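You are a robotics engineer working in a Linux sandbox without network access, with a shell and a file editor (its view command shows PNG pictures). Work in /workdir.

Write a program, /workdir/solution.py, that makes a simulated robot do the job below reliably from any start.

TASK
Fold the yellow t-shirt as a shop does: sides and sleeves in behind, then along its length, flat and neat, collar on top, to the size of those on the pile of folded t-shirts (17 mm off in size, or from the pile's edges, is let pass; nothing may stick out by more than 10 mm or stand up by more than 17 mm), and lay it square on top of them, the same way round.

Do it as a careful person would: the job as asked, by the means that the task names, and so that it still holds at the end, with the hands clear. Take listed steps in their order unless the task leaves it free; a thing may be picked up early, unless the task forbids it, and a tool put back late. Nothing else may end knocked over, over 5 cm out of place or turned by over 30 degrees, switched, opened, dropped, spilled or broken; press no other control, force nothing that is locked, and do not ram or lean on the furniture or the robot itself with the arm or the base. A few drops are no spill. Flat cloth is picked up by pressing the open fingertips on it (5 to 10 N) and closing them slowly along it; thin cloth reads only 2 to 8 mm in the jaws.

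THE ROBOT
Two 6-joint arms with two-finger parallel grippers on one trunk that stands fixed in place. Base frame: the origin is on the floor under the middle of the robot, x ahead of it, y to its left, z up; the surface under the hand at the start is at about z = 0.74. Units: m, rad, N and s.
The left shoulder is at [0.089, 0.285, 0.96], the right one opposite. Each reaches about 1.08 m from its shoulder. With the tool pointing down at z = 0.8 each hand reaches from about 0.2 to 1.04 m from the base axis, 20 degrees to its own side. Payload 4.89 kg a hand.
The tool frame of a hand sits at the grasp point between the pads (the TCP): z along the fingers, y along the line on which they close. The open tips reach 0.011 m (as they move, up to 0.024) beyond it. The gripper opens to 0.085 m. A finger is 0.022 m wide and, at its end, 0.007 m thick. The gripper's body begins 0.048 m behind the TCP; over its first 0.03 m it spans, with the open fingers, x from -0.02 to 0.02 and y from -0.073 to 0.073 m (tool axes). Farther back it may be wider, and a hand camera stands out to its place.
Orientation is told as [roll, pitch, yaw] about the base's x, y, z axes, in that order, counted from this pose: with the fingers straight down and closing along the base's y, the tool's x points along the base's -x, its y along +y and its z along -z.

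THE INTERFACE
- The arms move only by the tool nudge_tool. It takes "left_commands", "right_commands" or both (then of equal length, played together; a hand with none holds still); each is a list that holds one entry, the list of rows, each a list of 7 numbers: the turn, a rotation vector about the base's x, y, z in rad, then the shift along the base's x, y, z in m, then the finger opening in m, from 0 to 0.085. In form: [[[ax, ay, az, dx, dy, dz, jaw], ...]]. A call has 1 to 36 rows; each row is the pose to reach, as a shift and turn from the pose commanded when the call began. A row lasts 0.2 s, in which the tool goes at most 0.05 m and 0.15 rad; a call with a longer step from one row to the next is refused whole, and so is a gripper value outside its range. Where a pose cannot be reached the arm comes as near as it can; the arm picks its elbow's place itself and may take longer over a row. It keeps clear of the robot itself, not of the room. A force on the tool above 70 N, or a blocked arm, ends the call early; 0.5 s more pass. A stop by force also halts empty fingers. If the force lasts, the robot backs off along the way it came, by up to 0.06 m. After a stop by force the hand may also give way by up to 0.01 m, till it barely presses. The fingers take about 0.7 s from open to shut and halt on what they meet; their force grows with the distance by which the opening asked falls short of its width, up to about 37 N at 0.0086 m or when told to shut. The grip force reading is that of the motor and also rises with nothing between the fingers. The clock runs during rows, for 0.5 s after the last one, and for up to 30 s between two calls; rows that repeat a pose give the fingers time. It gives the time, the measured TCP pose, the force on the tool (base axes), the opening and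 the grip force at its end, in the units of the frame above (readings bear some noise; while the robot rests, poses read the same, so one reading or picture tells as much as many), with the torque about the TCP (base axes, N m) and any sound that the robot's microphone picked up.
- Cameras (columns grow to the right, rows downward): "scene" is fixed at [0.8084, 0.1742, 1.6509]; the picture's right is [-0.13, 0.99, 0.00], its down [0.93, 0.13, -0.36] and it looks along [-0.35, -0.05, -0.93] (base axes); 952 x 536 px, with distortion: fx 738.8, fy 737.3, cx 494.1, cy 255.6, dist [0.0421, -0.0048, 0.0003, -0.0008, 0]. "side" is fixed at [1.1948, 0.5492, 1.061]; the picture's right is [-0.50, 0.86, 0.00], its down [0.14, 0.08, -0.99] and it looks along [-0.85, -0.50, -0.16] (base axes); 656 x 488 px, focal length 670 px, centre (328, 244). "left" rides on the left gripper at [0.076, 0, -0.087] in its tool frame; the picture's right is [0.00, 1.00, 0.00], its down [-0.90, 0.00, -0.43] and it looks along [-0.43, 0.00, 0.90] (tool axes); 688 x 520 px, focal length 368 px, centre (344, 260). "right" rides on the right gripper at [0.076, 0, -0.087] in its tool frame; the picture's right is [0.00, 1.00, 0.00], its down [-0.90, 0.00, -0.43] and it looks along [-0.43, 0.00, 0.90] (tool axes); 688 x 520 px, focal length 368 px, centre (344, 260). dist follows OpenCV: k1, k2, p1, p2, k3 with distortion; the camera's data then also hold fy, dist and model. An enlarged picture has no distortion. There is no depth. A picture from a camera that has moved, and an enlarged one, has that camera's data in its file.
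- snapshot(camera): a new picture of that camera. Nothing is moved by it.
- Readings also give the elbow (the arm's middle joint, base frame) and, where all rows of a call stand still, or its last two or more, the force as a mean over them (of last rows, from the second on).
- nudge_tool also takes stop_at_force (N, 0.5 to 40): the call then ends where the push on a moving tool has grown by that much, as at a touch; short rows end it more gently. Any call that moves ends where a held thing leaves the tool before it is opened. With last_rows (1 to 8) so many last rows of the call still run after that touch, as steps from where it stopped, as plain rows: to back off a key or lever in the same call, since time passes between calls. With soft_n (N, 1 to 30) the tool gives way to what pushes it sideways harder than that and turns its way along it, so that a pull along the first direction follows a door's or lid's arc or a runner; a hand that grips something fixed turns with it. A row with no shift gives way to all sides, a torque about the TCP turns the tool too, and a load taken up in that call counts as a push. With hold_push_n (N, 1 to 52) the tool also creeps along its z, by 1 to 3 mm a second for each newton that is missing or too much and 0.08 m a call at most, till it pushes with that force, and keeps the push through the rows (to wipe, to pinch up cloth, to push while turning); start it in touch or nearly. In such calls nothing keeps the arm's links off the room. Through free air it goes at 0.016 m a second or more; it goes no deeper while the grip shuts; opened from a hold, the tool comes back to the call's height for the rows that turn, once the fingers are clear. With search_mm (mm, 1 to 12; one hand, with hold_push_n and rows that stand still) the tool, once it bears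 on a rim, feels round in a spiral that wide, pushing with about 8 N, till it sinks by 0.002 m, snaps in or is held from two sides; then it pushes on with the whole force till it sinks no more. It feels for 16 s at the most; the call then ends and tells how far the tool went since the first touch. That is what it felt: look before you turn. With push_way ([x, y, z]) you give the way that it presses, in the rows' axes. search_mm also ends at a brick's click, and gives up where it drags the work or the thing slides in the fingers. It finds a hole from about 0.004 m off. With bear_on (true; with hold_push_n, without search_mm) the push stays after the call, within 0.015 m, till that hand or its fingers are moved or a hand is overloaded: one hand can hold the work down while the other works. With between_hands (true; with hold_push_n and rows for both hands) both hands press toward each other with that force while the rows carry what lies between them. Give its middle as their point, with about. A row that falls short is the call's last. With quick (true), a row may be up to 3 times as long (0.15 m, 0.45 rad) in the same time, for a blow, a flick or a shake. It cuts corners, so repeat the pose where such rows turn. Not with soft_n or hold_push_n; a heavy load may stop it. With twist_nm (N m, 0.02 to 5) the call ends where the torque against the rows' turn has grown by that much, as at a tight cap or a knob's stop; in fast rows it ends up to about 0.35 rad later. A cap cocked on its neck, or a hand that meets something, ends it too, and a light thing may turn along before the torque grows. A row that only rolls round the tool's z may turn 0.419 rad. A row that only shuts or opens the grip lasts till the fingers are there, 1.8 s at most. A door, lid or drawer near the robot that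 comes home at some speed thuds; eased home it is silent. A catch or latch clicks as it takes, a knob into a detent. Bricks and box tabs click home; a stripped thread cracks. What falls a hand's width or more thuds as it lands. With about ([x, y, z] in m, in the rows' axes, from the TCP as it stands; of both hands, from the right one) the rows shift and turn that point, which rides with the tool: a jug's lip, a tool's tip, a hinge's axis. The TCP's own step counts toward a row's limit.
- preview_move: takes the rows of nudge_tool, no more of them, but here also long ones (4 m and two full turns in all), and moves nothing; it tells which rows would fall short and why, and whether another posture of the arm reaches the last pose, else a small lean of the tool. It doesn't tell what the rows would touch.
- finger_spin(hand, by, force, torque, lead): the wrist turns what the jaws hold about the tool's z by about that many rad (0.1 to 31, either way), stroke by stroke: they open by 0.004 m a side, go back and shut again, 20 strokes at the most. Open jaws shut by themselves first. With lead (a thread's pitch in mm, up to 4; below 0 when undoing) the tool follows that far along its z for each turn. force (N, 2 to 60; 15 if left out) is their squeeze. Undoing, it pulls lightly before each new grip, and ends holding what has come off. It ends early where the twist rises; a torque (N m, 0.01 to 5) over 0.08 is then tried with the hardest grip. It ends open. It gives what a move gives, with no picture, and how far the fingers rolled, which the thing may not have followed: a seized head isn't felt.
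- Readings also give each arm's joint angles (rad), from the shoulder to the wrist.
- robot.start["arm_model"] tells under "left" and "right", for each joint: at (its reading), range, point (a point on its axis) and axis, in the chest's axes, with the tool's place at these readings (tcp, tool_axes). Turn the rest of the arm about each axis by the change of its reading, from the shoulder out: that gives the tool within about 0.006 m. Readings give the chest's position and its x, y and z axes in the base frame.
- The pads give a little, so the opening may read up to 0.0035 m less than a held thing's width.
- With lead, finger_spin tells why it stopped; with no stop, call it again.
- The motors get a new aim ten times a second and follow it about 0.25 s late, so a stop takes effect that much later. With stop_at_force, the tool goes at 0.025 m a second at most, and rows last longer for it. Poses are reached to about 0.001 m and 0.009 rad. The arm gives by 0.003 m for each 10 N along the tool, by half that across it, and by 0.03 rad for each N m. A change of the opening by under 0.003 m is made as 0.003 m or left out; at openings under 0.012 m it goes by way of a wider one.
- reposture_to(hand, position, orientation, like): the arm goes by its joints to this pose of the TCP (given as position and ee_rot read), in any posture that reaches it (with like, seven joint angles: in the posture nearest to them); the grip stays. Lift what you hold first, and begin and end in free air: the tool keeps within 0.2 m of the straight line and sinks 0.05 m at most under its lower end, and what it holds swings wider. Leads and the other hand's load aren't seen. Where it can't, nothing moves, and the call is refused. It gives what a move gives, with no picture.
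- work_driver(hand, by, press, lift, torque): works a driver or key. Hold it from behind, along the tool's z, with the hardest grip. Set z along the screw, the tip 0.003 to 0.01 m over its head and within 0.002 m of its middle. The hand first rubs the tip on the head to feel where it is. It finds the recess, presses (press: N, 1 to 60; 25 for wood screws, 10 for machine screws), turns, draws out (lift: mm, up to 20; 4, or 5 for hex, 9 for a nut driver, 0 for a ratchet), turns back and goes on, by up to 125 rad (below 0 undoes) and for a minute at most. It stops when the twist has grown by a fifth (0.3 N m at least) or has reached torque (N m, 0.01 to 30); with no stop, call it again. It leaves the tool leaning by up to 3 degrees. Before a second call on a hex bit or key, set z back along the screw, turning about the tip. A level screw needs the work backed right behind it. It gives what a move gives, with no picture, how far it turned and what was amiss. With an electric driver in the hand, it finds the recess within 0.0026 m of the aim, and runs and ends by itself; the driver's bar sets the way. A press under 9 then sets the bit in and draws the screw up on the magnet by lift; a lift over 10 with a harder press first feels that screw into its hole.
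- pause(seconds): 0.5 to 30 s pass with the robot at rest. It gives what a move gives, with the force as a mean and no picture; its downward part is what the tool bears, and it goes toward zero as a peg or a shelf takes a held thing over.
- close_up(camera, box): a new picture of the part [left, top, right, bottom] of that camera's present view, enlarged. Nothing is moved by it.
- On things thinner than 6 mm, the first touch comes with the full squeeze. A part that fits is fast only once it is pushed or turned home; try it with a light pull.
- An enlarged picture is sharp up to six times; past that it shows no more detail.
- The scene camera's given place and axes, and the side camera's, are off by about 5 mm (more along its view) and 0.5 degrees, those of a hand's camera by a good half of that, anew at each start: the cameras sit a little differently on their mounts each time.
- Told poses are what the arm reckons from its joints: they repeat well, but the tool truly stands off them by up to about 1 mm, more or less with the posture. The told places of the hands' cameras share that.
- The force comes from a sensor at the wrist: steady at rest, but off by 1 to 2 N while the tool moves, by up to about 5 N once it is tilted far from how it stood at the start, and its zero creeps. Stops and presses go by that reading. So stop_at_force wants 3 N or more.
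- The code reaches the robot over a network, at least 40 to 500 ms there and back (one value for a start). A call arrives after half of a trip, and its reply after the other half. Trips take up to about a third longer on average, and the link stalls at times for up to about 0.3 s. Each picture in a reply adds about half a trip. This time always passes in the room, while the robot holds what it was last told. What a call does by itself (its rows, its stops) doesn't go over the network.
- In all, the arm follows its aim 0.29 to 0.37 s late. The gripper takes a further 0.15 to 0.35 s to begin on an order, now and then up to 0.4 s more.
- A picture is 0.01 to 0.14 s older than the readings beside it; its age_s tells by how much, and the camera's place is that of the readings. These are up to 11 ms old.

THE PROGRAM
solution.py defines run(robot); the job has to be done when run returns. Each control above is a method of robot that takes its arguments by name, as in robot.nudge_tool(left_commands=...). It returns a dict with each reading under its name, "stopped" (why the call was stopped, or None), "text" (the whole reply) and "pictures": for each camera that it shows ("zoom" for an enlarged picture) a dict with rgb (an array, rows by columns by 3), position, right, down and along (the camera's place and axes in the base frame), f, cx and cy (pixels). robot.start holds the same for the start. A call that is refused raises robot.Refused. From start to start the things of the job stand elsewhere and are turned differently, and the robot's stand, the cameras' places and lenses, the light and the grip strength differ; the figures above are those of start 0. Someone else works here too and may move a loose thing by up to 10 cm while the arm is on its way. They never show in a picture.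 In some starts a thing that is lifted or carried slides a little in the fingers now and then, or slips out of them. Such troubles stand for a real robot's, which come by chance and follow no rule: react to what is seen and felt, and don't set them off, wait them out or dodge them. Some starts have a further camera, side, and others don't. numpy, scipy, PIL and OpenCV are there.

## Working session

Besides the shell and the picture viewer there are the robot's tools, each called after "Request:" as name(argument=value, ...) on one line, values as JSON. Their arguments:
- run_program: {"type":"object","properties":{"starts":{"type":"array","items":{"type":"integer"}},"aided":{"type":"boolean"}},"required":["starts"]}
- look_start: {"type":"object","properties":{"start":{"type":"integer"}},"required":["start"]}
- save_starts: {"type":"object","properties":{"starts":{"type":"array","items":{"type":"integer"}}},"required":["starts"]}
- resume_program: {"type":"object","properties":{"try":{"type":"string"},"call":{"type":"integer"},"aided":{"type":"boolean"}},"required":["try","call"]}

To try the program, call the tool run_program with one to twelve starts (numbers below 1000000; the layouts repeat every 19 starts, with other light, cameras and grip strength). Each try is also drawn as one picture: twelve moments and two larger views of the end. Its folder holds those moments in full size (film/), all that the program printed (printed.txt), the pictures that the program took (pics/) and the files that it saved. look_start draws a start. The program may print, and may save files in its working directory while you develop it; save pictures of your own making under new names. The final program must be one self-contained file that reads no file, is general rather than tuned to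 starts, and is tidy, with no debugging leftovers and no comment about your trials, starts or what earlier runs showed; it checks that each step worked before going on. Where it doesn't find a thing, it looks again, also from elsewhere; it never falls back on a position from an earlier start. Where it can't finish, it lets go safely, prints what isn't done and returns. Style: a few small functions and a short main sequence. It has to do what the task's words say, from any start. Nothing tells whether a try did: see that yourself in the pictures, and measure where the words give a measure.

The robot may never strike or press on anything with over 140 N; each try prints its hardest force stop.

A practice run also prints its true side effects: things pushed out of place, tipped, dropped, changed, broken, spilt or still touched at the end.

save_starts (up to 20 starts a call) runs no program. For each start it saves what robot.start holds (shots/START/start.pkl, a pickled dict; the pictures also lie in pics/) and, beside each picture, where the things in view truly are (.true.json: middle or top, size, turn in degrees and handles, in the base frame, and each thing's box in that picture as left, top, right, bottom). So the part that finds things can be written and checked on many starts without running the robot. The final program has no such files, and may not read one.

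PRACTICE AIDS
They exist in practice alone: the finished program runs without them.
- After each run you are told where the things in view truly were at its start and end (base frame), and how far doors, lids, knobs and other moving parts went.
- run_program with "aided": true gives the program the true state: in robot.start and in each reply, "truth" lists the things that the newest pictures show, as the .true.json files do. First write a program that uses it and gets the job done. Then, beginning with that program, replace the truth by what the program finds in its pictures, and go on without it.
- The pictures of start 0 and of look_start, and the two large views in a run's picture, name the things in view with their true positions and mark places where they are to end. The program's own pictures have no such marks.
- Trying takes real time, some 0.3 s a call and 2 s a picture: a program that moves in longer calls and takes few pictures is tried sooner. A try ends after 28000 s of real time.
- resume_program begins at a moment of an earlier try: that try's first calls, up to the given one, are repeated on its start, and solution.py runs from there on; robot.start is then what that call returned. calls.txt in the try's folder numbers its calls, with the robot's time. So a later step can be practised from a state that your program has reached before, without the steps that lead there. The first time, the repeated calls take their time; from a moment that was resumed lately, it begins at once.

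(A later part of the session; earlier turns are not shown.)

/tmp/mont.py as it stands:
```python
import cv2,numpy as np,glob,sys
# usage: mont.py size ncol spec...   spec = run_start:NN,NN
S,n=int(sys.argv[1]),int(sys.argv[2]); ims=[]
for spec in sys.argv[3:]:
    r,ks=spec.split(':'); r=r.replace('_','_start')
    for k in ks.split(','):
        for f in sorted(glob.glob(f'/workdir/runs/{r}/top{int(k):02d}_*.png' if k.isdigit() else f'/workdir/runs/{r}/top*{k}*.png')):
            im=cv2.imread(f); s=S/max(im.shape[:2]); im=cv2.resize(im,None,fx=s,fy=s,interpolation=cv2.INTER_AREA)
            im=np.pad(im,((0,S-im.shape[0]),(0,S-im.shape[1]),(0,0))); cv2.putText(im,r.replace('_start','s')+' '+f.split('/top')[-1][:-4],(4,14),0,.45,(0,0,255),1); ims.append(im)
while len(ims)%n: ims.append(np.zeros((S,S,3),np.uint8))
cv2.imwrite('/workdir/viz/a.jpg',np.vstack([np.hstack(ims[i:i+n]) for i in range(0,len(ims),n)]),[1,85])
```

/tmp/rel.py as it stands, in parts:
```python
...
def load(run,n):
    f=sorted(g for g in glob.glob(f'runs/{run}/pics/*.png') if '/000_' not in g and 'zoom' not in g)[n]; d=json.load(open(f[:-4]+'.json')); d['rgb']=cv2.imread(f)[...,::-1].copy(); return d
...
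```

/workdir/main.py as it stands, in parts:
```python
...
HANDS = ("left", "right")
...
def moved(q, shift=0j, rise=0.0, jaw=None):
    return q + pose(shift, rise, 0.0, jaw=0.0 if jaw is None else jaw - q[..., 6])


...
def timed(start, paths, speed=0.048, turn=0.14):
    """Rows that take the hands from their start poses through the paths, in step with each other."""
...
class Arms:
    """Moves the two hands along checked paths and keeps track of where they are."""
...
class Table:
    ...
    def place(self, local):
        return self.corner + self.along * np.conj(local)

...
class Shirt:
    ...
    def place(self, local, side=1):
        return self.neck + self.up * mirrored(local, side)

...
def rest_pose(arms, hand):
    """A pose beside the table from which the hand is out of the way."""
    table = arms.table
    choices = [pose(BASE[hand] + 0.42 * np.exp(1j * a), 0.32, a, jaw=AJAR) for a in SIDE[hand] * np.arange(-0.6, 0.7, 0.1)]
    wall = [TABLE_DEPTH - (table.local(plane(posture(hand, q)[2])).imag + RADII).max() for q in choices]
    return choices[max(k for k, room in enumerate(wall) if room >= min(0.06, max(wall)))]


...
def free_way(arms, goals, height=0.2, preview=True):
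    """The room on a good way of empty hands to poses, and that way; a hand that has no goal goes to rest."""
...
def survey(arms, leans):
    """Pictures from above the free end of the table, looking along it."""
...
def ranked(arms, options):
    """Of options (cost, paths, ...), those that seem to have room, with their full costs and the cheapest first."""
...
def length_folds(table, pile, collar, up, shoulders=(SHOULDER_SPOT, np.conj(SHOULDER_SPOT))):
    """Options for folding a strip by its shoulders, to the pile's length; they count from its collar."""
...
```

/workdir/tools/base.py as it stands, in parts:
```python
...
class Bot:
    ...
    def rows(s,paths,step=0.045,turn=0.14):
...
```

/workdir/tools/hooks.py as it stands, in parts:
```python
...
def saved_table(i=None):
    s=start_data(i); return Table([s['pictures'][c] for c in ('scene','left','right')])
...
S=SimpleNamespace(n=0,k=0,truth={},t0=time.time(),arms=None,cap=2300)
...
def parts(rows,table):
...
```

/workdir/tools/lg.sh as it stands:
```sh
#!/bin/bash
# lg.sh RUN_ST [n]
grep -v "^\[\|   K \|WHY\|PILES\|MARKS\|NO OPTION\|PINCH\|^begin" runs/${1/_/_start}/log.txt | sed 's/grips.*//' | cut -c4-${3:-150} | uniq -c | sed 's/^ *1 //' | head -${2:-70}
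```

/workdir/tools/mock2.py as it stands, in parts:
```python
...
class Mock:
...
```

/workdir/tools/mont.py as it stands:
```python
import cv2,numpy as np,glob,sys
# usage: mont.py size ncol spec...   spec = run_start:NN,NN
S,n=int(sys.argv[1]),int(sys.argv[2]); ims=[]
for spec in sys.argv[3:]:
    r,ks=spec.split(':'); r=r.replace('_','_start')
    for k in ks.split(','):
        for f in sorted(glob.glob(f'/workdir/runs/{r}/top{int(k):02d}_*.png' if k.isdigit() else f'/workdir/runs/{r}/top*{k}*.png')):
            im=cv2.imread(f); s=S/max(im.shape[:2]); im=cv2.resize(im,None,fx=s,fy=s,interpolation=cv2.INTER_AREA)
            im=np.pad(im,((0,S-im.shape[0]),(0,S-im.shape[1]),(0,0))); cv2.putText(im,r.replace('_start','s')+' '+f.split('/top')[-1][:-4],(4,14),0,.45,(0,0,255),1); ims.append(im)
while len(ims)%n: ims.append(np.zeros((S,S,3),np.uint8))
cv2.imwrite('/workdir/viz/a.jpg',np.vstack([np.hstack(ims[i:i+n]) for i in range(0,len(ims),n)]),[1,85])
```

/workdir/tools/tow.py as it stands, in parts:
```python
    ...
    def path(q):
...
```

```bash
cd /workdir; for s in 81 84; do echo == $s; tools/lg.sh 049_$s 150 170 | grep -v PREVIEW; done; cat runs/049_start84/printed.txt | tail; for s in 81 82 83 84 85 94; do echo $s $(grep -c "] preview" runs/049_start$s/log.txt) $(grep -c PREVIEW runs/049_start$s/log.txt) $(grep -o "w=[0-9]*" runs/049_start$s/log.txt | tail -1); done
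```

```text
== 81
TABLE (0.224-0.208j) 0.5 support 10.1
PILE (0.92-0.396j) local (0.694+0.194j) yaw 153.6 size 0.230 0.189 h 0.032
SHIRT area 0.035 up False score 99 uneven 13.77 collar 0.53 at (0.415+0.258j) dir 75
PLAN cost 1.28 end (0.46+0.27j) forward 5 
SHORT he arm can: row 3 (row 3: the arm would meet the other arm; short by 0.025 m and 0.0 rad) right_position: [0.-0.1.1438] right_ee_rot: [0.0.-0.221] right_force: [
SHIRT area 0.104 up True score 261 uneven 7.15 collar 0.94 at (0.376+0.251j) dir 141
PLAN cost 14.09 end (0.46+0.29j) forward 11 
SHIRT area 0.136 up False score 274 uneven 0.44 collar 0.82 at (0.335+0.258j) dir 7
SHIFTS now ((0.335+0.258j), 7, 14.0) of 153 [((0.346+0.169j), 3, 3.7), ((0.323+0.189j), 7, 5.3), ((0.356+0.09j), -1, 3.6)]
TOWFOLD to (0.346+0.169j) turn -4
FOLD cost 3.5 {'r': 0.08, 'l': 0.4}
SHIRT area 0.111 up False score 198 uneven 2.94 collar 0.75 at (0.33+0.196j) dir 5
FOLD cost 0.0 {'r': 0.31}
SHIRT area 0.083 up False score 114 uneven 5.75 collar 0.57 at (0.318+0.192j) dir 7
FOLD cost 0.0 {'r': 0.51}
SHIRT area 0.078 up False score 107 uneven 6.21 collar 0.56 at (0.327+0.186j) dir 10
BOX strip 0.428 x 0.190 out 9 extent [-0.218 -0.101  0.102] top 0.786 local (0.328+0.189j)
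SHIFTS now ((0.327+0.198j), 6, 5.4) of 78 [((0.32+0.189j), 6, 5.0), ((0.34+0.159j), 6, 4.5), ((0.32+0.159j), 6, 4.5)]
SLIDE [0.33+0.19j 0.31+0.17j] 0.0 4 {'right': 'lean 0.00'}
BOX lined 0.395 x 0.183 out 22 extent [-0.214 -0.095  0.1  ] top 0.784 local (0.302+0.177j)
SHIFTS now ((0.3+0.192j), 4, 5.9) of 85 []
PRINT Setback: a fold is out of reach
BOX lined 0.394 x 0.183 out 21 extent [-0.215 -0.095  0.1  ] top 0.784 local (0.302+0.177j)
SHIFTS now ((0.3+0.192j), 4, 5.8) of 85 []
PRINT Setback: a fold is out of reach
BOX lined 0.394 x 0.183 out 21 extent [-0.215 -0.095  0.1  ] top 0.784 local (0.301+0.176j)
SHIFTS now ((0.299+0.192j), 4, 6.1) of 84 []
PRINT Setback: a fold is out of reach
BOX lined 0.394 x 0.183 out 21 extent [-0.214 -0.095  0.101] top 0.784 local (0.301+0.177j)
SHIFTS now ((0.299+0.192j), 4, 6.1) of 84 []
PRINT Setback: a fold is out of reach
BOX lined 0.394 x 0.183 out 22 extent [-0.214 -0.095  0.1  ] top 0.784 local (0.302+0.176j)
SHIFTS now ((0.3+0.192j), 4, 6.0) of 84 []
PRINT Setback: a fold is out of reach
BOX lined 0.394 x 0.183 out 21 extent [-0.214 -0.096  0.1  ] top 0.784 local (0.301+0.177j)
PRINT Setback: the collar end does not fold over
PILE (0.919-0.396j) local (0.694+0.194j) yaw 153.7 size 0.231 0.189 h 0.032
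SHIRT area 0.077 up False score 112 uneven 6.34 collar 0.59 at (0.314+0.173j) dir 10
SLIDE [0.31+0.17j 0.22+0.22j] 0.52 4 {'right': 'lean 0.00'}
SHIRT area 0.075 up False score 117 uneven 13.77 collar 0.65 at (0.223+0.196j) dir 98
SLIDE [0.22+0.2j  0.26+0.28j] -0.52 4 {'right': 'lean 0.00'}
SHIRT area 0.072 up False score 130 uneven 13.77 collar 0.59 at (0.256+0.268j) dir 118
SLIDE [0.26+0.27j 0.22+0.22j] -1.05 4 {'right': 'lean 0.00'}
SHIRT area 0.070 up False score 123 uneven 13.77 collar 0.44 at (0.219+0.232j) dir 139
PLAN cost 2.70 end (0.18+0.27j) forward 170 
SHIRT area 0.067 up False score 135 uneven 8.29 collar 0.56 at (0.241+0.241j) dir 49
PLAN cost 0.28 end (0.46+0.27j) forward 5 
SHIRT area 0.069 up False score 145 uneven 7.26 collar 0.15 at (0.502+0.289j) dir 113
SLIDE [0.4 +0.28j 0.22+0.22j] 1.57 4 {'right': 'lean 0.00'}
SHIRT area 0.067 up False score 128 uneven 7.59 collar 0.00 at (0.209+0.225j) dir 39
SLIDE [0.21+0.22j 0.22+0.22j] -0.52 4 {'right': 'lean 0.00'}
SHIRT area 0.068 up False score 142 uneven 7.84 collar 0.06 at (0.229+0.219j) dir 43
PLAN cost 0.77 end (0.5+0.29j) forward 1 
PRINT Setback: a pinch came up empty
SHIRT area 0.068 up False score 137 uneven 7.68 collar 0.06 at (0.229+0.22j) dir 42
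SLIDE [0.23+0.22j 0.22+0.22j] -0.52 4 {'right': 'lean 0.00'}
SHIRT area 0.068 up False score 140 uneven 7.80 collar 0.06 at (0.236+0.214j) dir 45
PLAN cost 0.75 end (0.5+0.29j) forward 1 
SHIRT area 0.079 up False score 161 uneven 6.59 collar 0.50 at (0.514+0.305j) dir 114
SLIDE [0.43+0.29j 0.22+0.22j] 1.57 4 {'right': 'lean 0.00'}
SHIRT area 0.077 up False score 155 uneven 7.02 collar 0.41 at (0.233+0.139j) dir 30
PLAN cost 7.69 end (0.18+0.27j) forward 176 
SHIRT area 0.125 up True score 246 uneven 1.48 collar 0.77 at (0.318+0.252j) dir -177
PLAN cost 13.80 end (0.46+0.29j) forward 11 
SHIRT area 0.137 up False score 260 uneven 0.48 collar 0.86 at (0.336+0.276j) dir 10
SHIFTS now ((0.336+0.276j), 10, 14.0) of 107 [((0.323+0.168j), 5, 4.5), ((0.325+0.189j), 2, 4.6), ((0.325+0.188j), 6, 5.1)]
TOWFOLD to (0.323+0.168j) turn -5
FOLD cost 3.5 {'r': 0.53, 'l': 0.25}
SHIRT area 0.112 up False score 211 uneven 2.77 collar 0.88 at (0.313+0.196j) dir 7
FOLD cost 0.0 {'r': 0.48}
SHIRT area 0.082 up False score 118 uneven 5.83 collar 0.82 at (0.303+0.189j) dir 10
FOLD cost 0.2 {'r': 0.59}
SHIRT area 0.082 up False score 111 uneven 5.80 collar 0.78 at (0.304+0.189j) dir 10
FOLD cost 0.2 {'r': 0.58}
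E CAP
== 84
TABLE (0.274-0.25j) 0.0 support 13.2
PILE (0.971-0.524j) local (0.697+0.274j) yaw 167.2 size 0.231 0.190 h 0.032
SHIRT area 0.035 up False score 96 uneven 13.77 collar 0.59 at (0.378+0.26j) dir 55
PLAN cost 2.67 end (0.42+0.25j) forward 5 
SHIRT area 0.095 up True score 189 uneven 8.28 collar 0.86 at (0.336+0.235j) dir 139
PLAN cost 14.37 end (0.42+0.27j) forward 10 
SHIRT area 0.130 up False score 193 uneven 1.34 collar 0.61 at (0.277+0.246j) dir 8
SHOVEL [0.39+0.32j 0.48+0.36j]
PRINT Setback: a spot to push on is out of reach
SHIRT area 0.130 up False score 194 uneven 1.32 collar 0.61 at (0.277+0.247j) dir 8
SHOVEL [0.39+0.32j 0.48+0.36j]
PRINT Setback: a spot to push on is out of reach
SHIRT area 0.130 up False score 194 uneven 1.33 collar 0.61 at (0.277+0.248j) dir 8
SHOVEL [0.39+0.32j 0.48+0.36j]
PRINT Setback: a spot to push on is out of reach
SHIRT area 0.130 up False score 195 uneven 1.34 collar 0.61 at (0.277+0.247j) dir 8
SHOVEL [0.39+0.32j 0.48+0.36j]
PRINT Setback: a spot to push on is out of reach
SHIRT area 0.130 up False score 195 uneven 1.33 collar 0.61 at (0.277+0.248j) dir 8
SHOVEL [0.39+0.32j 0.48+0.36j]
PRINT Setback: a spot to push on is out of reach
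SHIRT area 0.130 up False score 194 uneven 1.34 collar 0.61 at (0.277+0.248j) dir 7
SHOVEL [0.39+0.32j 0.48+0.36j]
PRINT Setback: a spot to push on is out of reach
SHIRT area 0.130 up False score 194 uneven 1.33 collar 0.61 at (0.277+0.247j) dir 8
SHOVEL [0.39+0.32j 0.48+0.36j]
PRINT Setback: a spot to push on is out of reach
SHIRT area 0.130 up False score 193 uneven 1.36 collar 0.61 at (0.277+0.245j) dir 8
SHOVEL [0.39+0.32j 0.48+0.36j]
PRINT Setback: a spot to push on is out of reach
SHIRT area 0.130 up False score 194 uneven 1.34 collar 0.61 at (0.277+0.248j) dir 8
SHOVEL [0.39+0.32j 0.48+0.36j]
PRINT Setback: a spot to push on is out of reach
SHIRT area 0.130 up False score 196 uneven 1.35 collar 0.61 at (0.277+0.247j) dir 8
SHOVEL [0.39+0.32j 0.48+0.36j]
PRINT Setback: a spot to push on is out of reach
SHIRT area 0.130 up False score 195 uneven 1.34 collar 0.61 at (0.277+0.247j) dir 8
SHOVEL [0.39+0.32j 0.48+0.36j]
PRINT Setback: a spot to push on is out of reach
SHIRT area 0.130 up False score 195 uneven 1.33 collar 0.61 at (0.277+0.248j) dir 7
SHOVEL [0.39+0.32j 0.48+0.36j]
PRINT Setback: a spot to push on is out of reach
SHIRT area 0.130 up False score 193 uneven 1.33 collar 0.61 at (0.277+0.246j) dir 8
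SHOVEL [0.39+0.32j 0.48+0.36j]
PRINT Setback: a spot to push on is out of reach
SHIRT area 0.130 up False score 194 uneven 1.35 collar 0.61 at (0.277+0.247j) dir 8
SHOVEL [0.39+0.32j 0.48+0.36j]
PRINT Setback: a spot to push on is out of reach
PRINT Not done: the t-shirt does not come to lie flat
81 160 0 w=2908
82 36 0 w=1518
83 30 0 w=1430
84 5 0 w=483
85 59 0 w=1712
94 16 0 w=1271
```

```bash
cd /workdir; for s in 82 83 85 94; do echo == $s; tools/lg.sh 049_$s 150 130 | grep -v "PREVIEW\|BOX lined\|^PILE\|RELIEF\|BOX onpile"; done
```

```text
== 82
TABLE (0.394+0.05j) 0.0 support 3.6
TABLE (0.23+0.05j) 0.0 support 12.9
SHIRT area 0.035 up False score 98 uneven 13.77 collar 0.57 at (0.347+0.147j) dir 49
PLAN cost 0.38 end (0.24+0.27j) forward 170 
SHIRT area 0.108 up False score 224 uneven 5.99 collar 0.81 at (0.32+0.236j) dir 37
PLAN cost 0.42 end (0.18+0.29j) forward 165 
SHIRT area 0.141 up True score 328 uneven 0.72 collar 0.95 at (0.289+0.249j) dir 165
PLAN cost 1.93 end (0.44+0.27j) forward -5 
SHIRT area 0.139 up False score 297 uneven 0.45 collar 0.85 at (0.311+0.267j) dir -8
SHIFTS now ((0.311+0.267j), -8, 5.3) of 200 [((0.322+0.096j), 0, 0.6), ((0.32+0.115j), 6, 1.4), ((0.32+0.116j), -1, 1.0)]
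TOWFOLD to (0.322+0.096j) turn 8
FOLD cost 0.9 {'l': 0.05, 'r': 0.52}
SHIRT area 0.114 up False score 226 uneven 2.58 collar 0.84 at (0.311+0.122j) dir 0
FOLD cost 0.0 {'r': 0.6}
SHIRT area 0.112 up False score 226 uneven 2.75 collar 0.87 at (0.31+0.119j) dir 1
FOLD cost 1.0 {'r': 0.25, 'l': 0.59}
SHIRT area 0.079 up False score 108 uneven 6.12 collar 0.59 at (0.301+0.11j) dir 5
BOX strip 0.435 x 0.190 out 6 extent [-0.219 -0.1    0.098] top 0.788 local (0.306+0.11j)
FOLD cost 2.2 {'l': 0.4, 'r': 0.4}
BOX bundle 0.219 x 0.192 out 5 extent [-0.111 -0.1    0.1  ] top 0.782 local (0.143+0.113j)
DEPOT [0.724+0.236j 0.495+0.513j] 0.27
SLIDE [0.16+0.11j 0.49+0.5j ] 1.64 4 {'right': 'lean 0.00'}
SLIDE [0.49+0.5j  0.77+0.49j] 0.03 4 {'right': 'lean 0.12'}
TOW from (270-3j) turn 0.2
RESULT off (1.7-4.6j) turn -7.4 misfit 22 square False up 12 []
TRUE middle,neck on blue [ -7. -1.j 104.-12.j] blue [0.953, -0.182] -172.0
SLIDE [0.72+0.22j 0.73+0.22j] 0.26 4 {'right': 'lean 0.13'}
RESULT off (1.7-2.6j) turn -5.0 misfit 16 square True up 10 []
TRUE middle,neck on blue [ -7.+2.j 100.-1.j] blue [0.953, -0.182] -172.0
RESULT off (1.8-1.9j) turn -4.4 misfit 15 square True up 12 []
TRUE middle,neck on blue [ -7.+2.j 102.+1.j] blue [0.953, -0.182] -172.0
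RESULT off (1.9-3.3j) turn -5.0 misfit 16 square True up 11 []
TRUE middle,neck on blue [ -7.+2.j 102.+1.j] blue [0.953, -0.182] -172.0
RESULT off (1.9-3.6j) turn -5.0 misfit 17 square True up 9 []
TRUE middle,neck on blue [ -7.+2.j 102.+1.j] blue [0.953, -0.182] -172.0
STACKED []
== 83
TABLE (0.238-0.05j) 0.0 support 10.7
SHIRT area 0.035 up False score 95 uneven 13.77 collar 0.59 at (0.342+0.166j) dir 99
PLAN cost 0.57 end (0.48+0.27j) forward -5 
SHIRT area 0.096 up True score 186 uneven 7.77 collar 0.63 at (0.417+0.272j) dir 133
PLAN cost 2.76 end (0.44+0.27j) forward -5 
SHIRT area 0.139 up False score 266 uneven 0.58 collar 0.65 at (0.32+0.289j) dir -2
SHIFTS now ((0.32+0.289j), -2, 4.3) of 181 []
FOLD cost 4.8 {'r': 0.06, 'l': 0.36}
SHIRT area 0.105 up False score 149 uneven 3.51 collar 0.52 at (0.319+0.298j) dir -4
FOLD cost 0.0 {'r': 0.35}
SHIRT area 0.081 up False score 98 uneven 5.93 collar 0.52 at (0.307+0.302j) dir 1
FOLD cost 0.0 {'r': 0.46}
SHIRT area 0.073 up False score 93 uneven 6.66 collar 0.52 at (0.317+0.292j) dir -6
BOX strip 0.437 x 0.179 out 10 extent [-0.223 -0.097  0.093] top 0.779 local (0.315+0.293j)
FOLD cost 5.9 {'l': 0.2, 'r': 0.0}
BOX bundle 0.217 x 0.189 out 3 extent [-0.11  -0.097  0.098] top 0.780 local (0.149+0.305j)
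DEPOT [0.653+0.195j 0.483+0.543j] 0.31
SLIDE [0.16+0.3j  0.48+0.53j] 1.85 4 {'right': 'lean 0.00'}
SLIDE [0.66+0.3j 0.63+0.2j] 0.0 16 {'right': 'lean 0.00'}
SLIDE [0.47+0.53j 0.75+0.49j] 0.0 4 {'right': 'lean 0.12'}
TOW from (311-0j) turn 0.4
RESULT off (-4.1+4.9j) turn -0.1 misfit 9 square True up 12 []
TRUE middle,neck on blue [ -5.+6.j 100.-1.j] blue [0.888, -0.244] -162.0
RESULT off (-4.1+4.4j) turn 0.2 misfit 10 square True up 13 []
TRUE middle,neck on blue [-5.+6.j 99.+0.j] blue [0.888, -0.244] -162.0
RESULT off (-4.1+4.1j) turn 0.2 misfit 9 square True up 9 []
TRUE middle,neck on blue [-5.+6.j 99.+0.j] blue [0.888, -0.244] -162.0
RESULT off (-4.1+4.1j) turn 0.1 misfit 9 square True up 7 []
TRUE middle,neck on blue [-5.+6.j 99.+0.j] blue [0.888, -0.244] -162.0
RESULT off (-3.9+4.2j) turn 0.4 misfit 9 square True up 9 []
TRUE middle,neck on blue [-5.+6.j 99.+0.j] blue [0.888, -0.244] -162.0
SHOVEL [0.61+0.06j 0.64+0.15j]
RESULT off (1.3+8.5j) turn 2.1 misfit 14 square False up 9 []
TRUE middle,neck on blue [ -1.+6.j 104.-2.j] blue [0.922, -0.33] -160.0
STACKED []
== 85
TABLE (0.25-0.25j) 0.0 support 9.5
SHIRT area 0.035 up False score 98 uneven 13.77 collar 0.53 at (0.356+0.273j) dir 87
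SLIDE [0.36+0.27j 0.22+0.22j] 0.0 4 {'right': 'lean 0.00'}
SHIRT area 0.037 up False score 102 uneven 13.77 collar 0.47 at (0.223+0.225j) dir 88
PLAN cost 2.20 end (0.46+0.25j) forward 10 
SHIRT area 0.111 up True score 246 uneven 6.13 collar 0.90 at (0.372+0.233j) dir 145
PLAN cost 13.52 end (0.44+0.27j) forward 10 
SHIRT area 0.137 up False score 278 uneven 0.35 collar 0.89 at (0.322+0.242j) dir 9
SHIFTS now ((0.322+0.242j), 9, 14.0) of 133 [((0.338+0.135j), -2, 3.3), ((0.306+0.134j), 3, 4.6), ((0.303+0.114j), 3, 3.8)]
TOWFOLD to (0.338+0.135j) turn -10
FOLD cost 3.9 {'r': 0.5, 'l': 0.23}
SHIRT area 0.116 up False score 231 uneven 2.43 collar 0.86 at (0.32+0.165j) dir 1
FOLD cost 0.0 {'r': 0.29}
SHIRT area 0.078 up False score 130 uneven 6.22 collar 0.62 at (0.308+0.145j) dir 7
FOLD cost 0.0 {'r': 0.6}
SHIRT area 0.076 up False score 127 uneven 6.44 collar 0.62 at (0.313+0.141j) dir 7
BOX strip 0.432 x 0.183 out 9 extent [-0.218 -0.098  0.1  ] top 0.784 local (0.318+0.143j)
FOLD cost 5.4 {'l': 0.15, 'r': 0.0}
BOX bundle 0.220 x 0.197 out 9 extent [-0.113 -0.105  0.101] top 0.782 local (0.144+0.143j)
DEPOT [0.529+0.246j 0.619+0.543j] 0.31
SLIDE [0.16+0.14j 0.61+0.53j] 1.71 4 {'right': 'lean 0.00'}
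SLIDE [0.6 +0.53j 0.61+0.53j] 0.18 4 {'right': 'lean 0.00'}
SLIDE [0.61+0.53j 0.61+0.53j] 0.17 4 {'right': 'lean 0.00'}
SLIDE [0.66+0.21j 0.51+0.25j] 0.0 16 {'right': 'lean 0.00'}
SLIDE [0.61+0.53j 0.62+0.53j] 0.16 4 {'right': 'lean 0.00'}
TOW from (309-8j) turn -8.0
RESULT off (-9.6+3.7j) turn 0.3 misfit 17 square True up 8 []
TRUE middle,neck on blue [-19. +5.j  83.+24.j] blue [0.781, -0.498] -163.0
SLIDE [0.53+0.22j 0.53+0.24j] -0.0 4 {'right': 'lean 0.00'}
RESULT off (-1.8+0.7j) turn 0.9 misfit 12 square True up 9 ["is not of the pile's size"]
TRUE middle,neck on blue [-18. +3.j  82.+23.j] blue [0.781, -0.503] -163.0
RESULT off (-2.4+0.9j) turn 0.6 misfit 12 square True up 11 []
TRUE middle,neck on blue [-18. +4.j  82.+23.j] blue [0.781, -0.503] -163.0
RESULT off (-3.1+0.5j) turn 0.1 misfit 12 square True up 8 []
TRUE middle,neck on blue [-18. +5.j  82.+23.j] blue [0.781, -0.503] -163.0
RESULT off (-3.1-0.1j) turn 0.2 misfit 11 square True up 8 []
TRUE middle,neck on blue [-18. +3.j  82.+23.j] blue [0.781, -0.503] -163.0
SHOVEL [0.4 +0.28j 0.56+0.24j]
RESULT off (-7.7-4.4j) turn 0.2 misfit 16 square True up 6 []
TRUE middle,neck on blue [-18. +8.j  83.+26.j] blue [0.923, -0.456] -161.0
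STACKED []
== 94
TABLE (0.288-0.255j) 0.5 support 11.3
SHIRT area 0.035 up False score 97 uneven 13.77 collar 0.59 at (0.42+0.169j) dir 77
PLAN cost 2.69 end (0.4+0.25j) forward 15 
SHIRT area 0.103 up True score 220 uneven 6.90 collar 0.89 at (0.329+0.226j) dir 146
PLAN cost 14.78 end (0.4+0.27j) forward 11 
SHIRT area 0.138 up False score 258 uneven 0.56 collar 0.93 at (0.275+0.246j) dir 17
SHIFTS now ((0.275+0.246j), 17, 14.0) of 152 [((0.273+0.098j), 3, 3.9), ((0.273+0.118j), 5, 4.0), ((0.274+0.137j), 6, 4.8)]
TOWFOLD to (0.273+0.098j) turn -14
FOLD cost 2.5 {'r': 0.12, 'l': 0.5}
SHIRT area 0.113 up False score 191 uneven 2.72 collar 0.94 at (0.267+0.114j) dir 3
FOLD cost 0.0 {'r': 0.6}
SHIRT area 0.112 up False score 189 uneven 2.81 collar 0.94 at (0.267+0.112j) dir 3
FOLD cost 0.0 {'r': 0.41}
SHIRT area 0.078 up False score 122 uneven 6.16 collar 0.71 at (0.254+0.099j) dir 3
FOLD cost 0.0 {'r': 0.52}
SHIRT area 0.074 up False score 112 uneven 6.56 collar 0.71 at (0.261+0.094j) dir 2
BOX strip 0.436 x 0.182 out 10 extent [-0.221 -0.098  0.096] top 0.792 local (0.261+0.096j)
FOLD cost 5.4 {'l': 0.4, 'r': 0.0}
BOX bundle 0.214 x 0.190 out 7 extent [-0.108 -0.098  0.098] top 0.780 local (0.116+0.096j)
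DEPOT [0.629+0.282j 0.359+0.52j ] 0.27
SLIDE [0.13+0.1j 0.36+0.5j] 1.64 4 {'right': 'lean 0.00'}
SLIDE [0.36+0.5j  0.63+0.54j] 0.06 4 {'right': 'lean 0.14'}
TOW from (265-3j) turn -1.6
RESULT off (-0.1+3.6j) turn 2.2 misfit 10 square True up 6 []
TRUE middle,neck on blue [-9. +6.j 99.+26.j] blue [0.912, -0.532] -180.0
STACKED []
```

```bash
cd /workdir; cat > tools/last.py <<'E'
import sys,glob,cv2,numpy as np
# last.py RUN ST... : strip, bundle, last onpile, side end
run=sys.argv[1]; rows=[]
for st in sys.argv[2:]:
    d=f'runs/{run}_start{st}'; row=[]
    for pat in ('raw*_strip.jpg','raw*_bundle.jpg','raw*_onpile.jpg','top*_vend.png'):
        f=sorted(glob.glob(f'{d}/{pat}'),key=lambda x:int(x.split('/')[-1][3:].split('_')[0]))
        im=cv2.resize(cv2.imread(f[-1]),(400 if 'vend' not in pat else 533,400),interpolation=cv2.INTER_AREA) if f else np.zeros((400,400 if 'vend' not in pat else 533,3),np.uint8)
        cv2.putText(im,st,(5,20),0,.6,(0,0,255),2); row.append(im)
    rows.append(np.hstack(row))
cv2.imwrite('viz/a.jpg',np.vstack(rows))
E
python3 tools/last.py 049 82 83 85 94
```

```text
(no output)
```

View /workdir/viz/a.jpg

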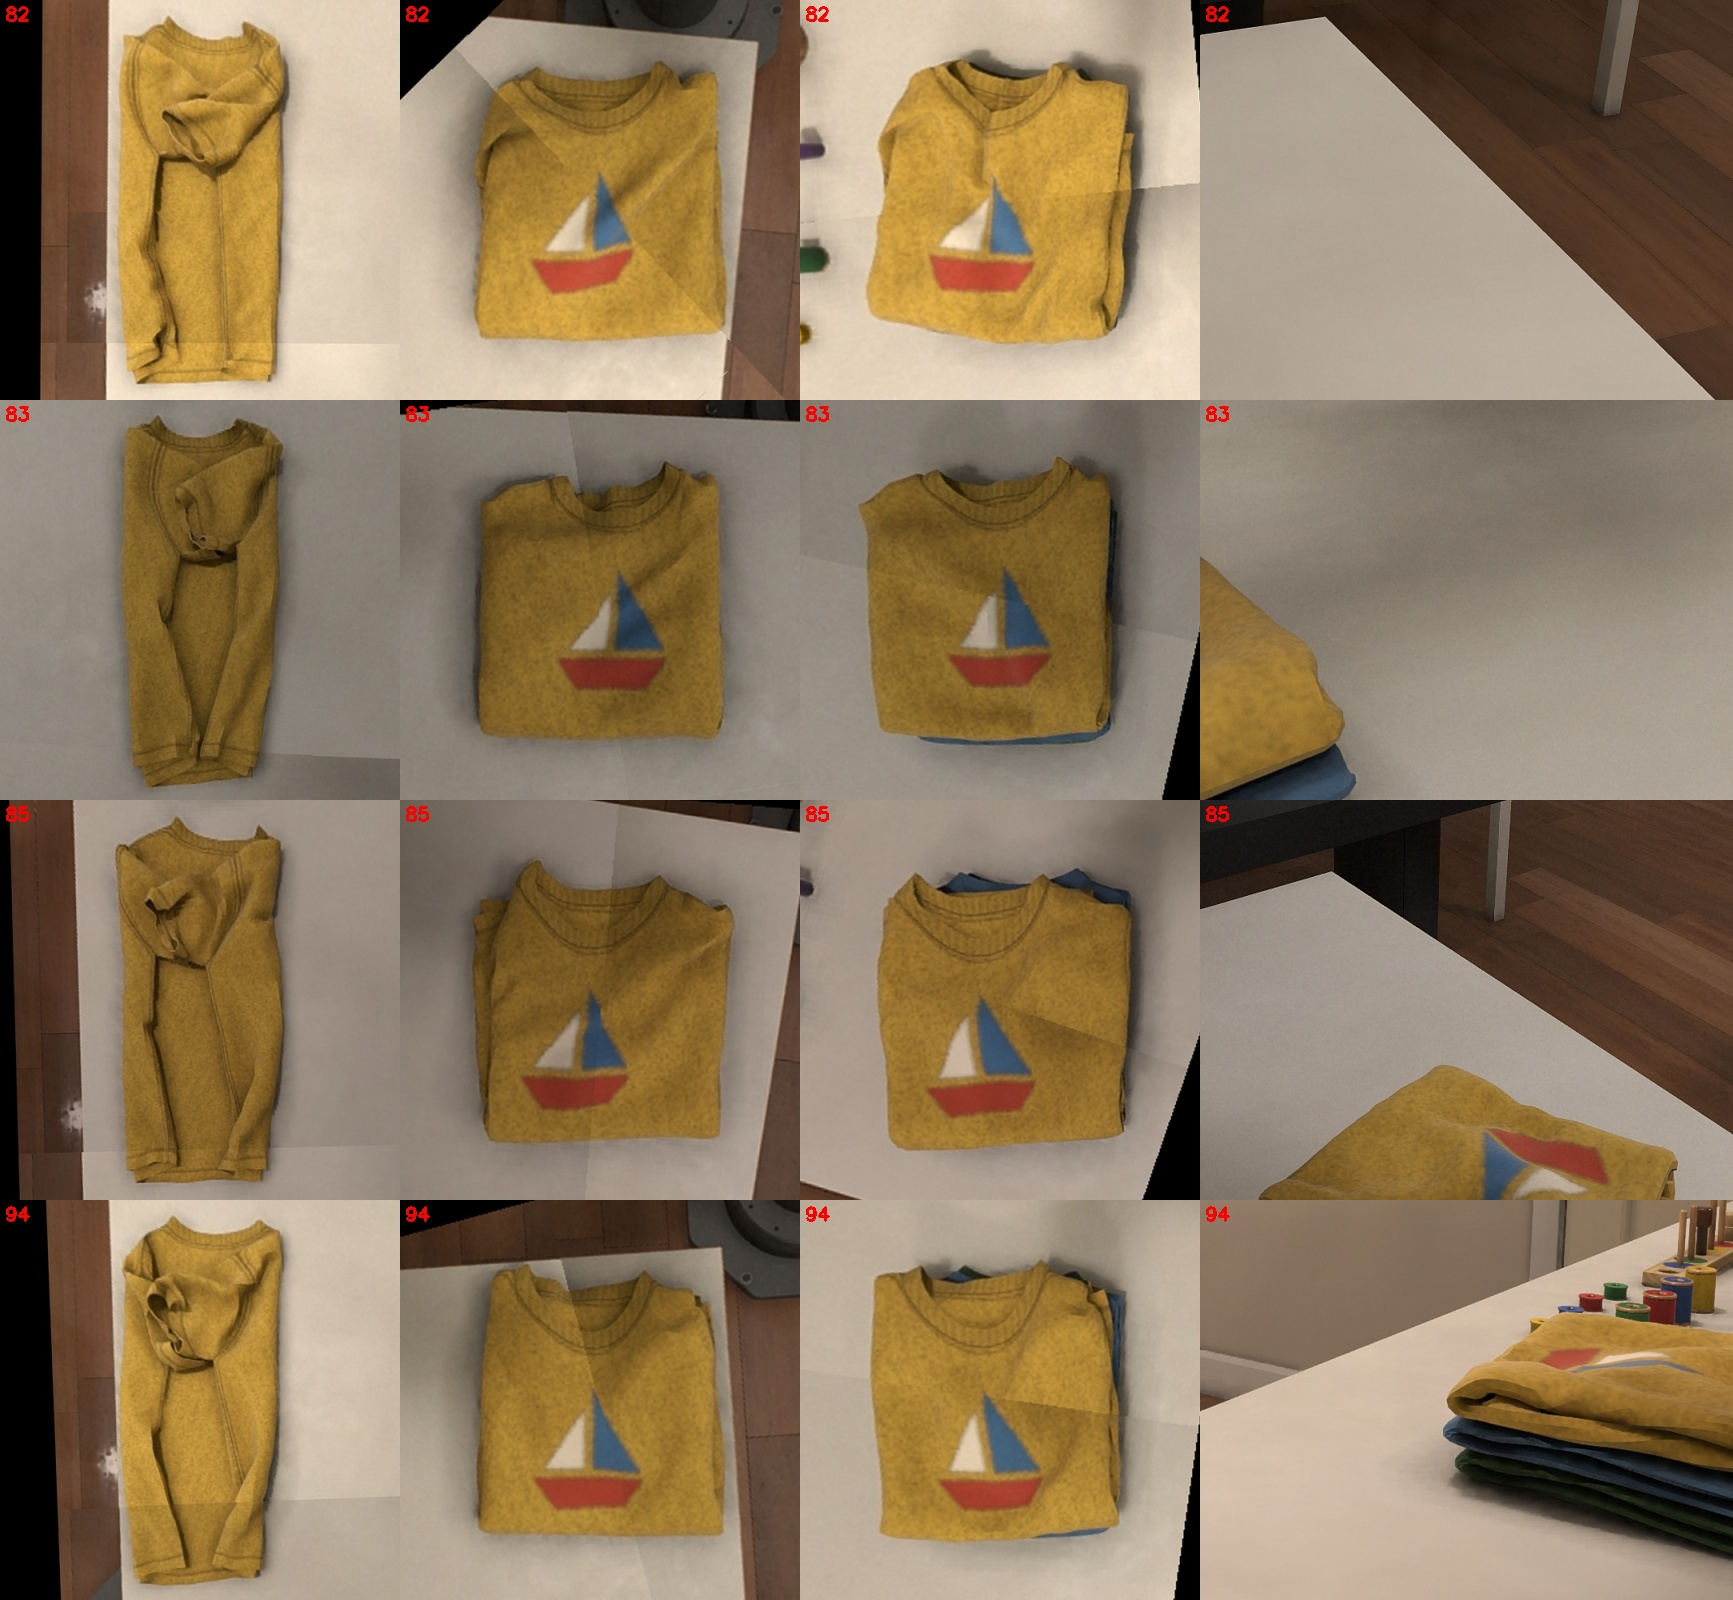

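```bash
cd /workdir; for s in 82 83 85 94; do grep "BOX onpile" runs/049_start$s/log.txt | tail -1; done; grep -n "NO OPTION\|WHY\|SHIFTS\|BOX strip" runs/049_start81/log.txt | head -14 | cut -c1-300; python3 tools/mont.py 380 5 049_81:strip,lined 049_84:shirt >/dev/null; python3 - <<'E'
import cv2
im=cv2.imread('/workdir/viz/a.jpg'); print(im.shape); cv2.imwrite('/workdir/viz/a.jpg',im[:760])
E
cat /tmp/why.py
```

```text
   BOX onpile 0.221 x 0.197 out 6 extent [-0.115 -0.101  0.103] top 0.815 local (0.722+0.238j)
   BOX onpile 0.219 x 0.191 out 6 extent [-0.112 -0.099  0.101] top 0.814 local (0.692+0.289j)
   BOX onpile 0.214 x 0.193 out 5 extent [-0.11  -0.1    0.101] top 0.813 local (0.674+0.194j)
   BOX onpile 0.217 x 0.190 out 4 extent [-0.112 -0.098  0.099] top 0.816 local (0.632+0.281j)
63:   NO OPTION of 0
64:   SHIFTS now ((0.335+0.258j), 7, 14.0) of 153 [((0.346+0.169j), 3, 3.7), ((0.323+0.189j), 7, 5.3), ((0.356+0.09j), -1, 3.6)]
85:   NO OPTION of 1024
86:   WHY ['right', 'left'] ({'left': {'span': 0.77, 'roll': 0.48, 'wall': 0.367, 'table': 0.014}, 'right': {'span': 0.466, 'roll': 0.28, 'wall': 0.192, 'table': 0.05}}, -0.026, [0, 12, 26])
87:   WHY ['right', 'left'] ({'left': {'span': 0.77, 'roll': 2.69, 'wall': 0.367, 'table': 0.032}, 'right': {'span': 0.466, 'roll': 0.28, 'wall': 0.192, 'table': 0.05}}, -0.026, [0, 12, 26])
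120:   BOX strip 0.428 x 0.190 out 9 extent [-0.218 -0.101  0.102] top 0.786 local (0.328+0.189j)
121:   NO OPTION of 1024
122:   WHY ['left', 'right'] ({'left': {'span': 0.773, 'roll': 0.42, 'wall': 0.543, 'table': 0.008}, 'right': {'span': 0.541, 'roll': 1.36, 'wall': 0.27, 'table': -0.168}}, -0.048, [10, 9, 23])
123:   WHY ['left', 'right'] ({'left': {'span': 0.773, 'roll': 0.42, 'wall': 0.543, 'table': 0.008}, 'right': {'span': 0.541, 'roll': 3.13, 'wall': 0.27, 'table': -0.168}}, -0.048, [10, 9, 23])
124:   NO OPTION of 1024
125:   WHY ['left', 'right'] ({'left': {'span': 0.774, 'roll': 0.42, 'wall': 0.539, 'table': 0.009}, 'right': {'span': 0.532, 'roll': 1.34, 'wall': 0.262, 'table': -0.142}}, -0.048, [10, 5, 23])
126:   WHY ['left', 'right'] ({'left': {'span': 0.774, 'roll': 0.42, 'wall': 0.539, 'table': 0.009}, 'right': {'span': 0.532, 'roll': 3.03, 'wall': 0.262, 'table': -0.142}}, -0.048, [10, 5, 23])
127:   SHIFTS now ((0.327+0.198j), 6, 5.4) of 78 [((0.32+0.189j), 6, 5.0), ((0.34+0.159j), 6, 4.5), ((0.32+0.159j), 6, 4.5)]
142:   NO OPTION of 1024
(1900, 1900, 3)
import sys,os,pickle,time; sys.path[:0]=['/workdir/tools','/workdir']
os.chdir('/tmp')
import numpy as np
from mock2 import Mock
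import hooks; from hooks import *
st=int(sys.argv[1]); deg=float(sys.argv[2])
table=saved_table(st); arms=Arms(Mock(st,[]),table)
pile=pickle.load(open(f'/workdir/runs/025_start{st%19}/seen.pkl','rb'))['pile']; pile.length,pile.width,pile.height=.229,.188,.042
table.obstacle=pile; print('pile corners',np.round(table.local(pile.place(np.array([1+1j,1-1j,-1+1j,-1-1j]).real*.115+1j*np.array([1,-1,1,-1])*.094)),2))
for c in map(complex,sys.argv[3:]):
    up=table.along*np.exp(-1j*np.radians(deg)); centre=table.place(c)
    got=length_folds(table,pile,centre+.21*up,up); res=[]
    got=[o for o in got if table.local(o[2]['left'][0]).imag<table.local(o[2]['right'][0]).imag]
    for cost,paths,held in got:
        rows={h:within_reach(h,np.array(p)) for h,p in paths.items()}
        res.append((clearances(rows,table).min(),cost,rows))
    for cl,cost,rows in sorted(res,key=lambda x:-x[0])[:2]:
        B={h:posture(h,rows[h])[2] for h in HANDS}; ap=length(B['left'][:,:,None]-B['right'][:,None])-RADII[:,None]-RADII
        print(c,'room %.3f cost %.1f'%(cl,cost),'end',{h[0]:rows[h][-2].round(2)[[0,1,3,4,5]].tolist() for h in HANDS},parts(rows,table),[int(i) for i in np.unravel_index(ap.argmin(),ap.shape)])
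```

View /workdir/viz/a.jpg

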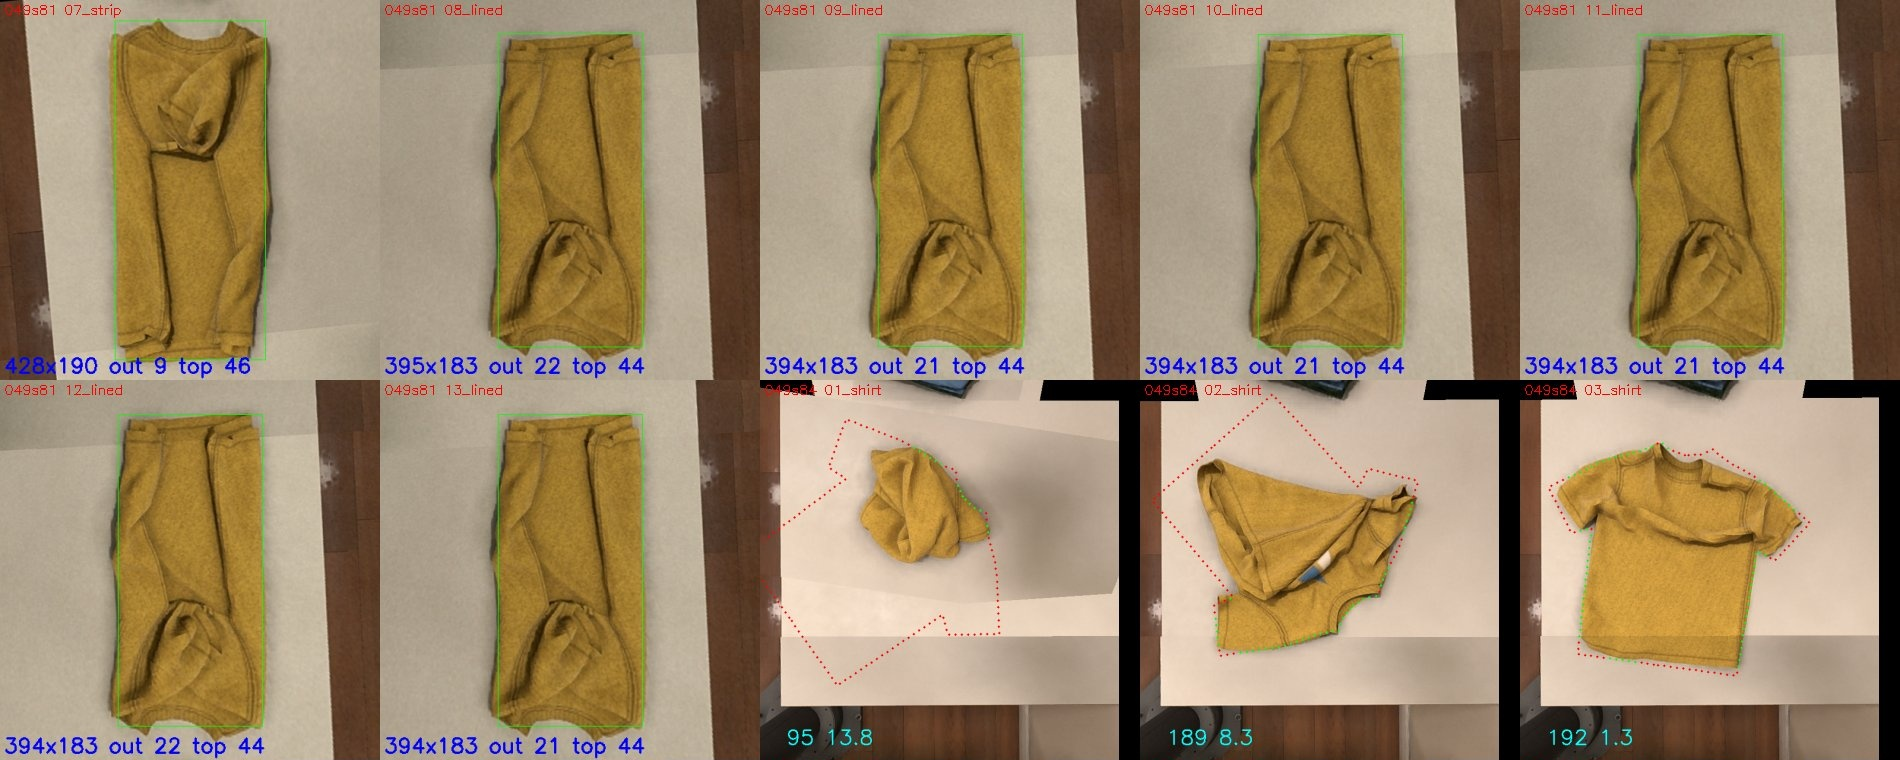

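```bash
cd /workdir; cat > /tmp/why2.py <<'E'
import sys,os,pickle,time; sys.path[:0]=['/workdir/tools','/workdir']
os.chdir('/tmp')
import numpy as np
from mock2 import Mock
import hooks; from hooks import *
st=int(sys.argv[1]); deg=float(sys.argv[2])
table=saved_table(st); arms=Arms(Mock(st,[]),table); S.arms=arms
pile=pickle.load(open(f'/workdir/runs/025_start{st%19}/seen.pkl','rb'))['pile']; pile.length,pile.width,pile.height=.229,.188,.034
table.obstacle=pile; survey(arms,[.2]); rest={h:rest_pose(arms,h) for h in HANDS}
for c in map(complex,sys.argv[3:]):
    up=table.along*np.exp(-1j*np.radians(deg)); centre=table.place(c)
    R=ranked(arms,length_folds(table,pile,centre+.21*up,up)); print(c,len(R))
    for cost,paths,held in R[:8]:
        above={h: moved(p[0], rise=0.11) for h, p in paths.items()}
        rows=timed({**rest,**above},{h: p + [moved(p[-1], rise=0.09)] for h, p in paths.items()})
        fw=[free_way(arms, {h: moved(p[k], rise=0.11) for h, p in paths.items()}, preview=False)[0] for k in (0,-1)]
        print('  cost %.1f'%cost,parts(rows,table),'ways',np.round(fw,3),{h[0]:np.round([p[0][3],p[0][4],p[0][5],p[-2][4],p[-2][5]],2).tolist() for h,p in paths.items()})
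E
python3 /tmp/why2.py 5 6 0.327+0.198j 0.3+0.192j 2>&1 | cut -c1-260
```

```text
Traceback (most recent call last):
  File "/tmp/why2.py", line 9, in <module>
    table.obstacle=pile; survey(arms,[.2]); rest={h:rest_pose(arms,h) for h in HANDS}
                         ~~~~~~^^^^^^^^^^^
  File "/workdir/main.py", line 658, in survey
    pictures.append(arms.picture("right"))
                    ~~~~~~~~~~~~^^^^^^^^^
  File "/workdir/main.py", line 302, in picture
    return self.robot.snapshot(camera=camera)["pictures"][camera]
           ~~~~~~~~~~~~~~~~~~~^^^^^^^^^^^^^^^
  File "/workdir/tools/mock2.py", line 25, in snapshot
    p=geo.loadpic(s.pics[s.k%len(s.pics)]); s.k+=1
                         ~~~^~~~~~~~~~~~
ZeroDivisionError: integer modulo by zero
```

```bash
cd /workdir; sed -i 's/survey(arms,\[.2\]);/arms.picture=lambda c:None; survey(arms,[.2]);/' /tmp/why2.py; python3 /tmp/why2.py 5 6 0.327+0.198j 0.3+0.192j 2>&1 | cut -c1-260
```

```text
(0.327+0.198j) 40
  cost 5.4 arms -0.003@0.9 ways [ 0.053 -0.004] {'l': [-1.18, 0.19, -0.59, 0.24, -0.6], 'r': [-1.68, -0.0, 0.45, 0.05, 0.45]}
  cost 5.4 arms -0.003@0.9 ways [ 0.053 -0.004] {'l': [-1.18, 0.19, -0.59, 0.24, -0.6], 'r': [1.47, -0.0, 0.45, 0.05, 0.45]}
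  cost 5.6 arms -0.003@0.9 ways [ 0.053 -0.004] {'l': [-1.18, 0.19, -0.59, 0.24, -0.6], 'r': [-1.68, -0.0, 0.45, 0.05, 0.45]}
  cost 5.6 arms -0.003@0.9 ways [ 0.053 -0.004] {'l': [-1.18, 0.19, -0.59, 0.24, -0.6], 'r': [1.47, -0.0, 0.45, 0.05, 0.45]}
  cost 5.9 arms -0.003@0.9 ways [ 0.053 -0.007] {'l': [-1.18, 0.19, -0.59, 0.44, -0.62], 'r': [-1.68, 0.02, 0.65, 0.07, 0.65]}
  cost 6.0 arms -0.003@0.9 ways [ 0.053 -0.004] {'l': [-1.18, 0.19, -0.59, 0.24, -0.6], 'r': [-1.68, -0.0, 0.45, 0.05, 0.45]}
  cost 5.9 arms -0.003@0.9 ways [ 0.053 -0.007] {'l': [-1.18, 0.19, -0.59, 0.44, -0.62], 'r': [1.47, 0.02, 0.65, 0.07, 0.65]}
  cost 6.1 arms 0.003@0.9 ways [ 0.053 -0.   ] {'l': [-1.18, 0.19, -0.59, 0.24, -0.6], 'r': [-1.68, 0.02, 0.65, 0.07, 0.65]}
(0.3+0.192j) 16
  cost 5.8 r.shoulder 0.013@0.9 arms 0.009@0.9 ways [0.053 0.007] {'l': [-1.43, 0.03, -0.55, 0.28, -0.58], 'r': [1.47, 0.02, 0.65, 0.07, 0.65]}
  cost 6.0 r.shoulder 0.013@0.9 arms 0.009@0.9 ways [0.053 0.007] {'l': [-1.43, 0.03, -0.55, 0.28, -0.58], 'r': [1.47, 0.02, 0.65, 0.07, 0.65]}
  cost 6.1 r.shoulder 0.013@0.9 arms 0.020@0.9 ways [0.053 0.007] {'l': [-1.43, 0.03, -0.55, 0.08, -0.56], 'r': [1.47, 0.02, 0.65, 0.07, 0.65]}
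  cost 6.2 l.beam 0.022@0.8 r.shoulder 0.013@0.9 arms -0.000@0.9 ways [ 0.053 -0.006] {'l': [-1.43, 0.03, -0.55, 0.48, -0.6], 'r': [1.47, 0.02, 0.65, 0.07, 0.65]}
  cost 6.3 r.shoulder 0.013@0.9 arms 0.020@0.9 ways [0.053 0.007] {'l': [-1.43, 0.03, -0.55, 0.08, -0.56], 'r': [1.47, 0.02, 0.65, 0.07, 0.65]}
  cost 6.4 r.shoulder 0.013@0.9 arms 0.009@0.9 ways [0.053 0.007] {'l': [-1.43, 0.03, -0.55, 0.28, -0.58], 'r': [1.47, 0.02, 0.65, 0.07, 0.65]}
  cost 6.4 l.beam 0.022@0.8 r.shoulder 0.013@0.9 arms -0.000@0.9 ways [ 0.053 -0.006] {'l': [-1.43, 0.03, -0.55, 0.48, -0.6], 'r': [1.47, 0.02, 0.65, 0.07, 0.65]}
  cost 6.5 r.shoulder 0.013@0.9 arms 0.017@0.9 ways [0.053 0.007] {'l': [-1.43, 0.04, -0.63, 0.29, -0.66], 'r': [1.47, 0.02, 0.65, 0.07, 0.65]}
```

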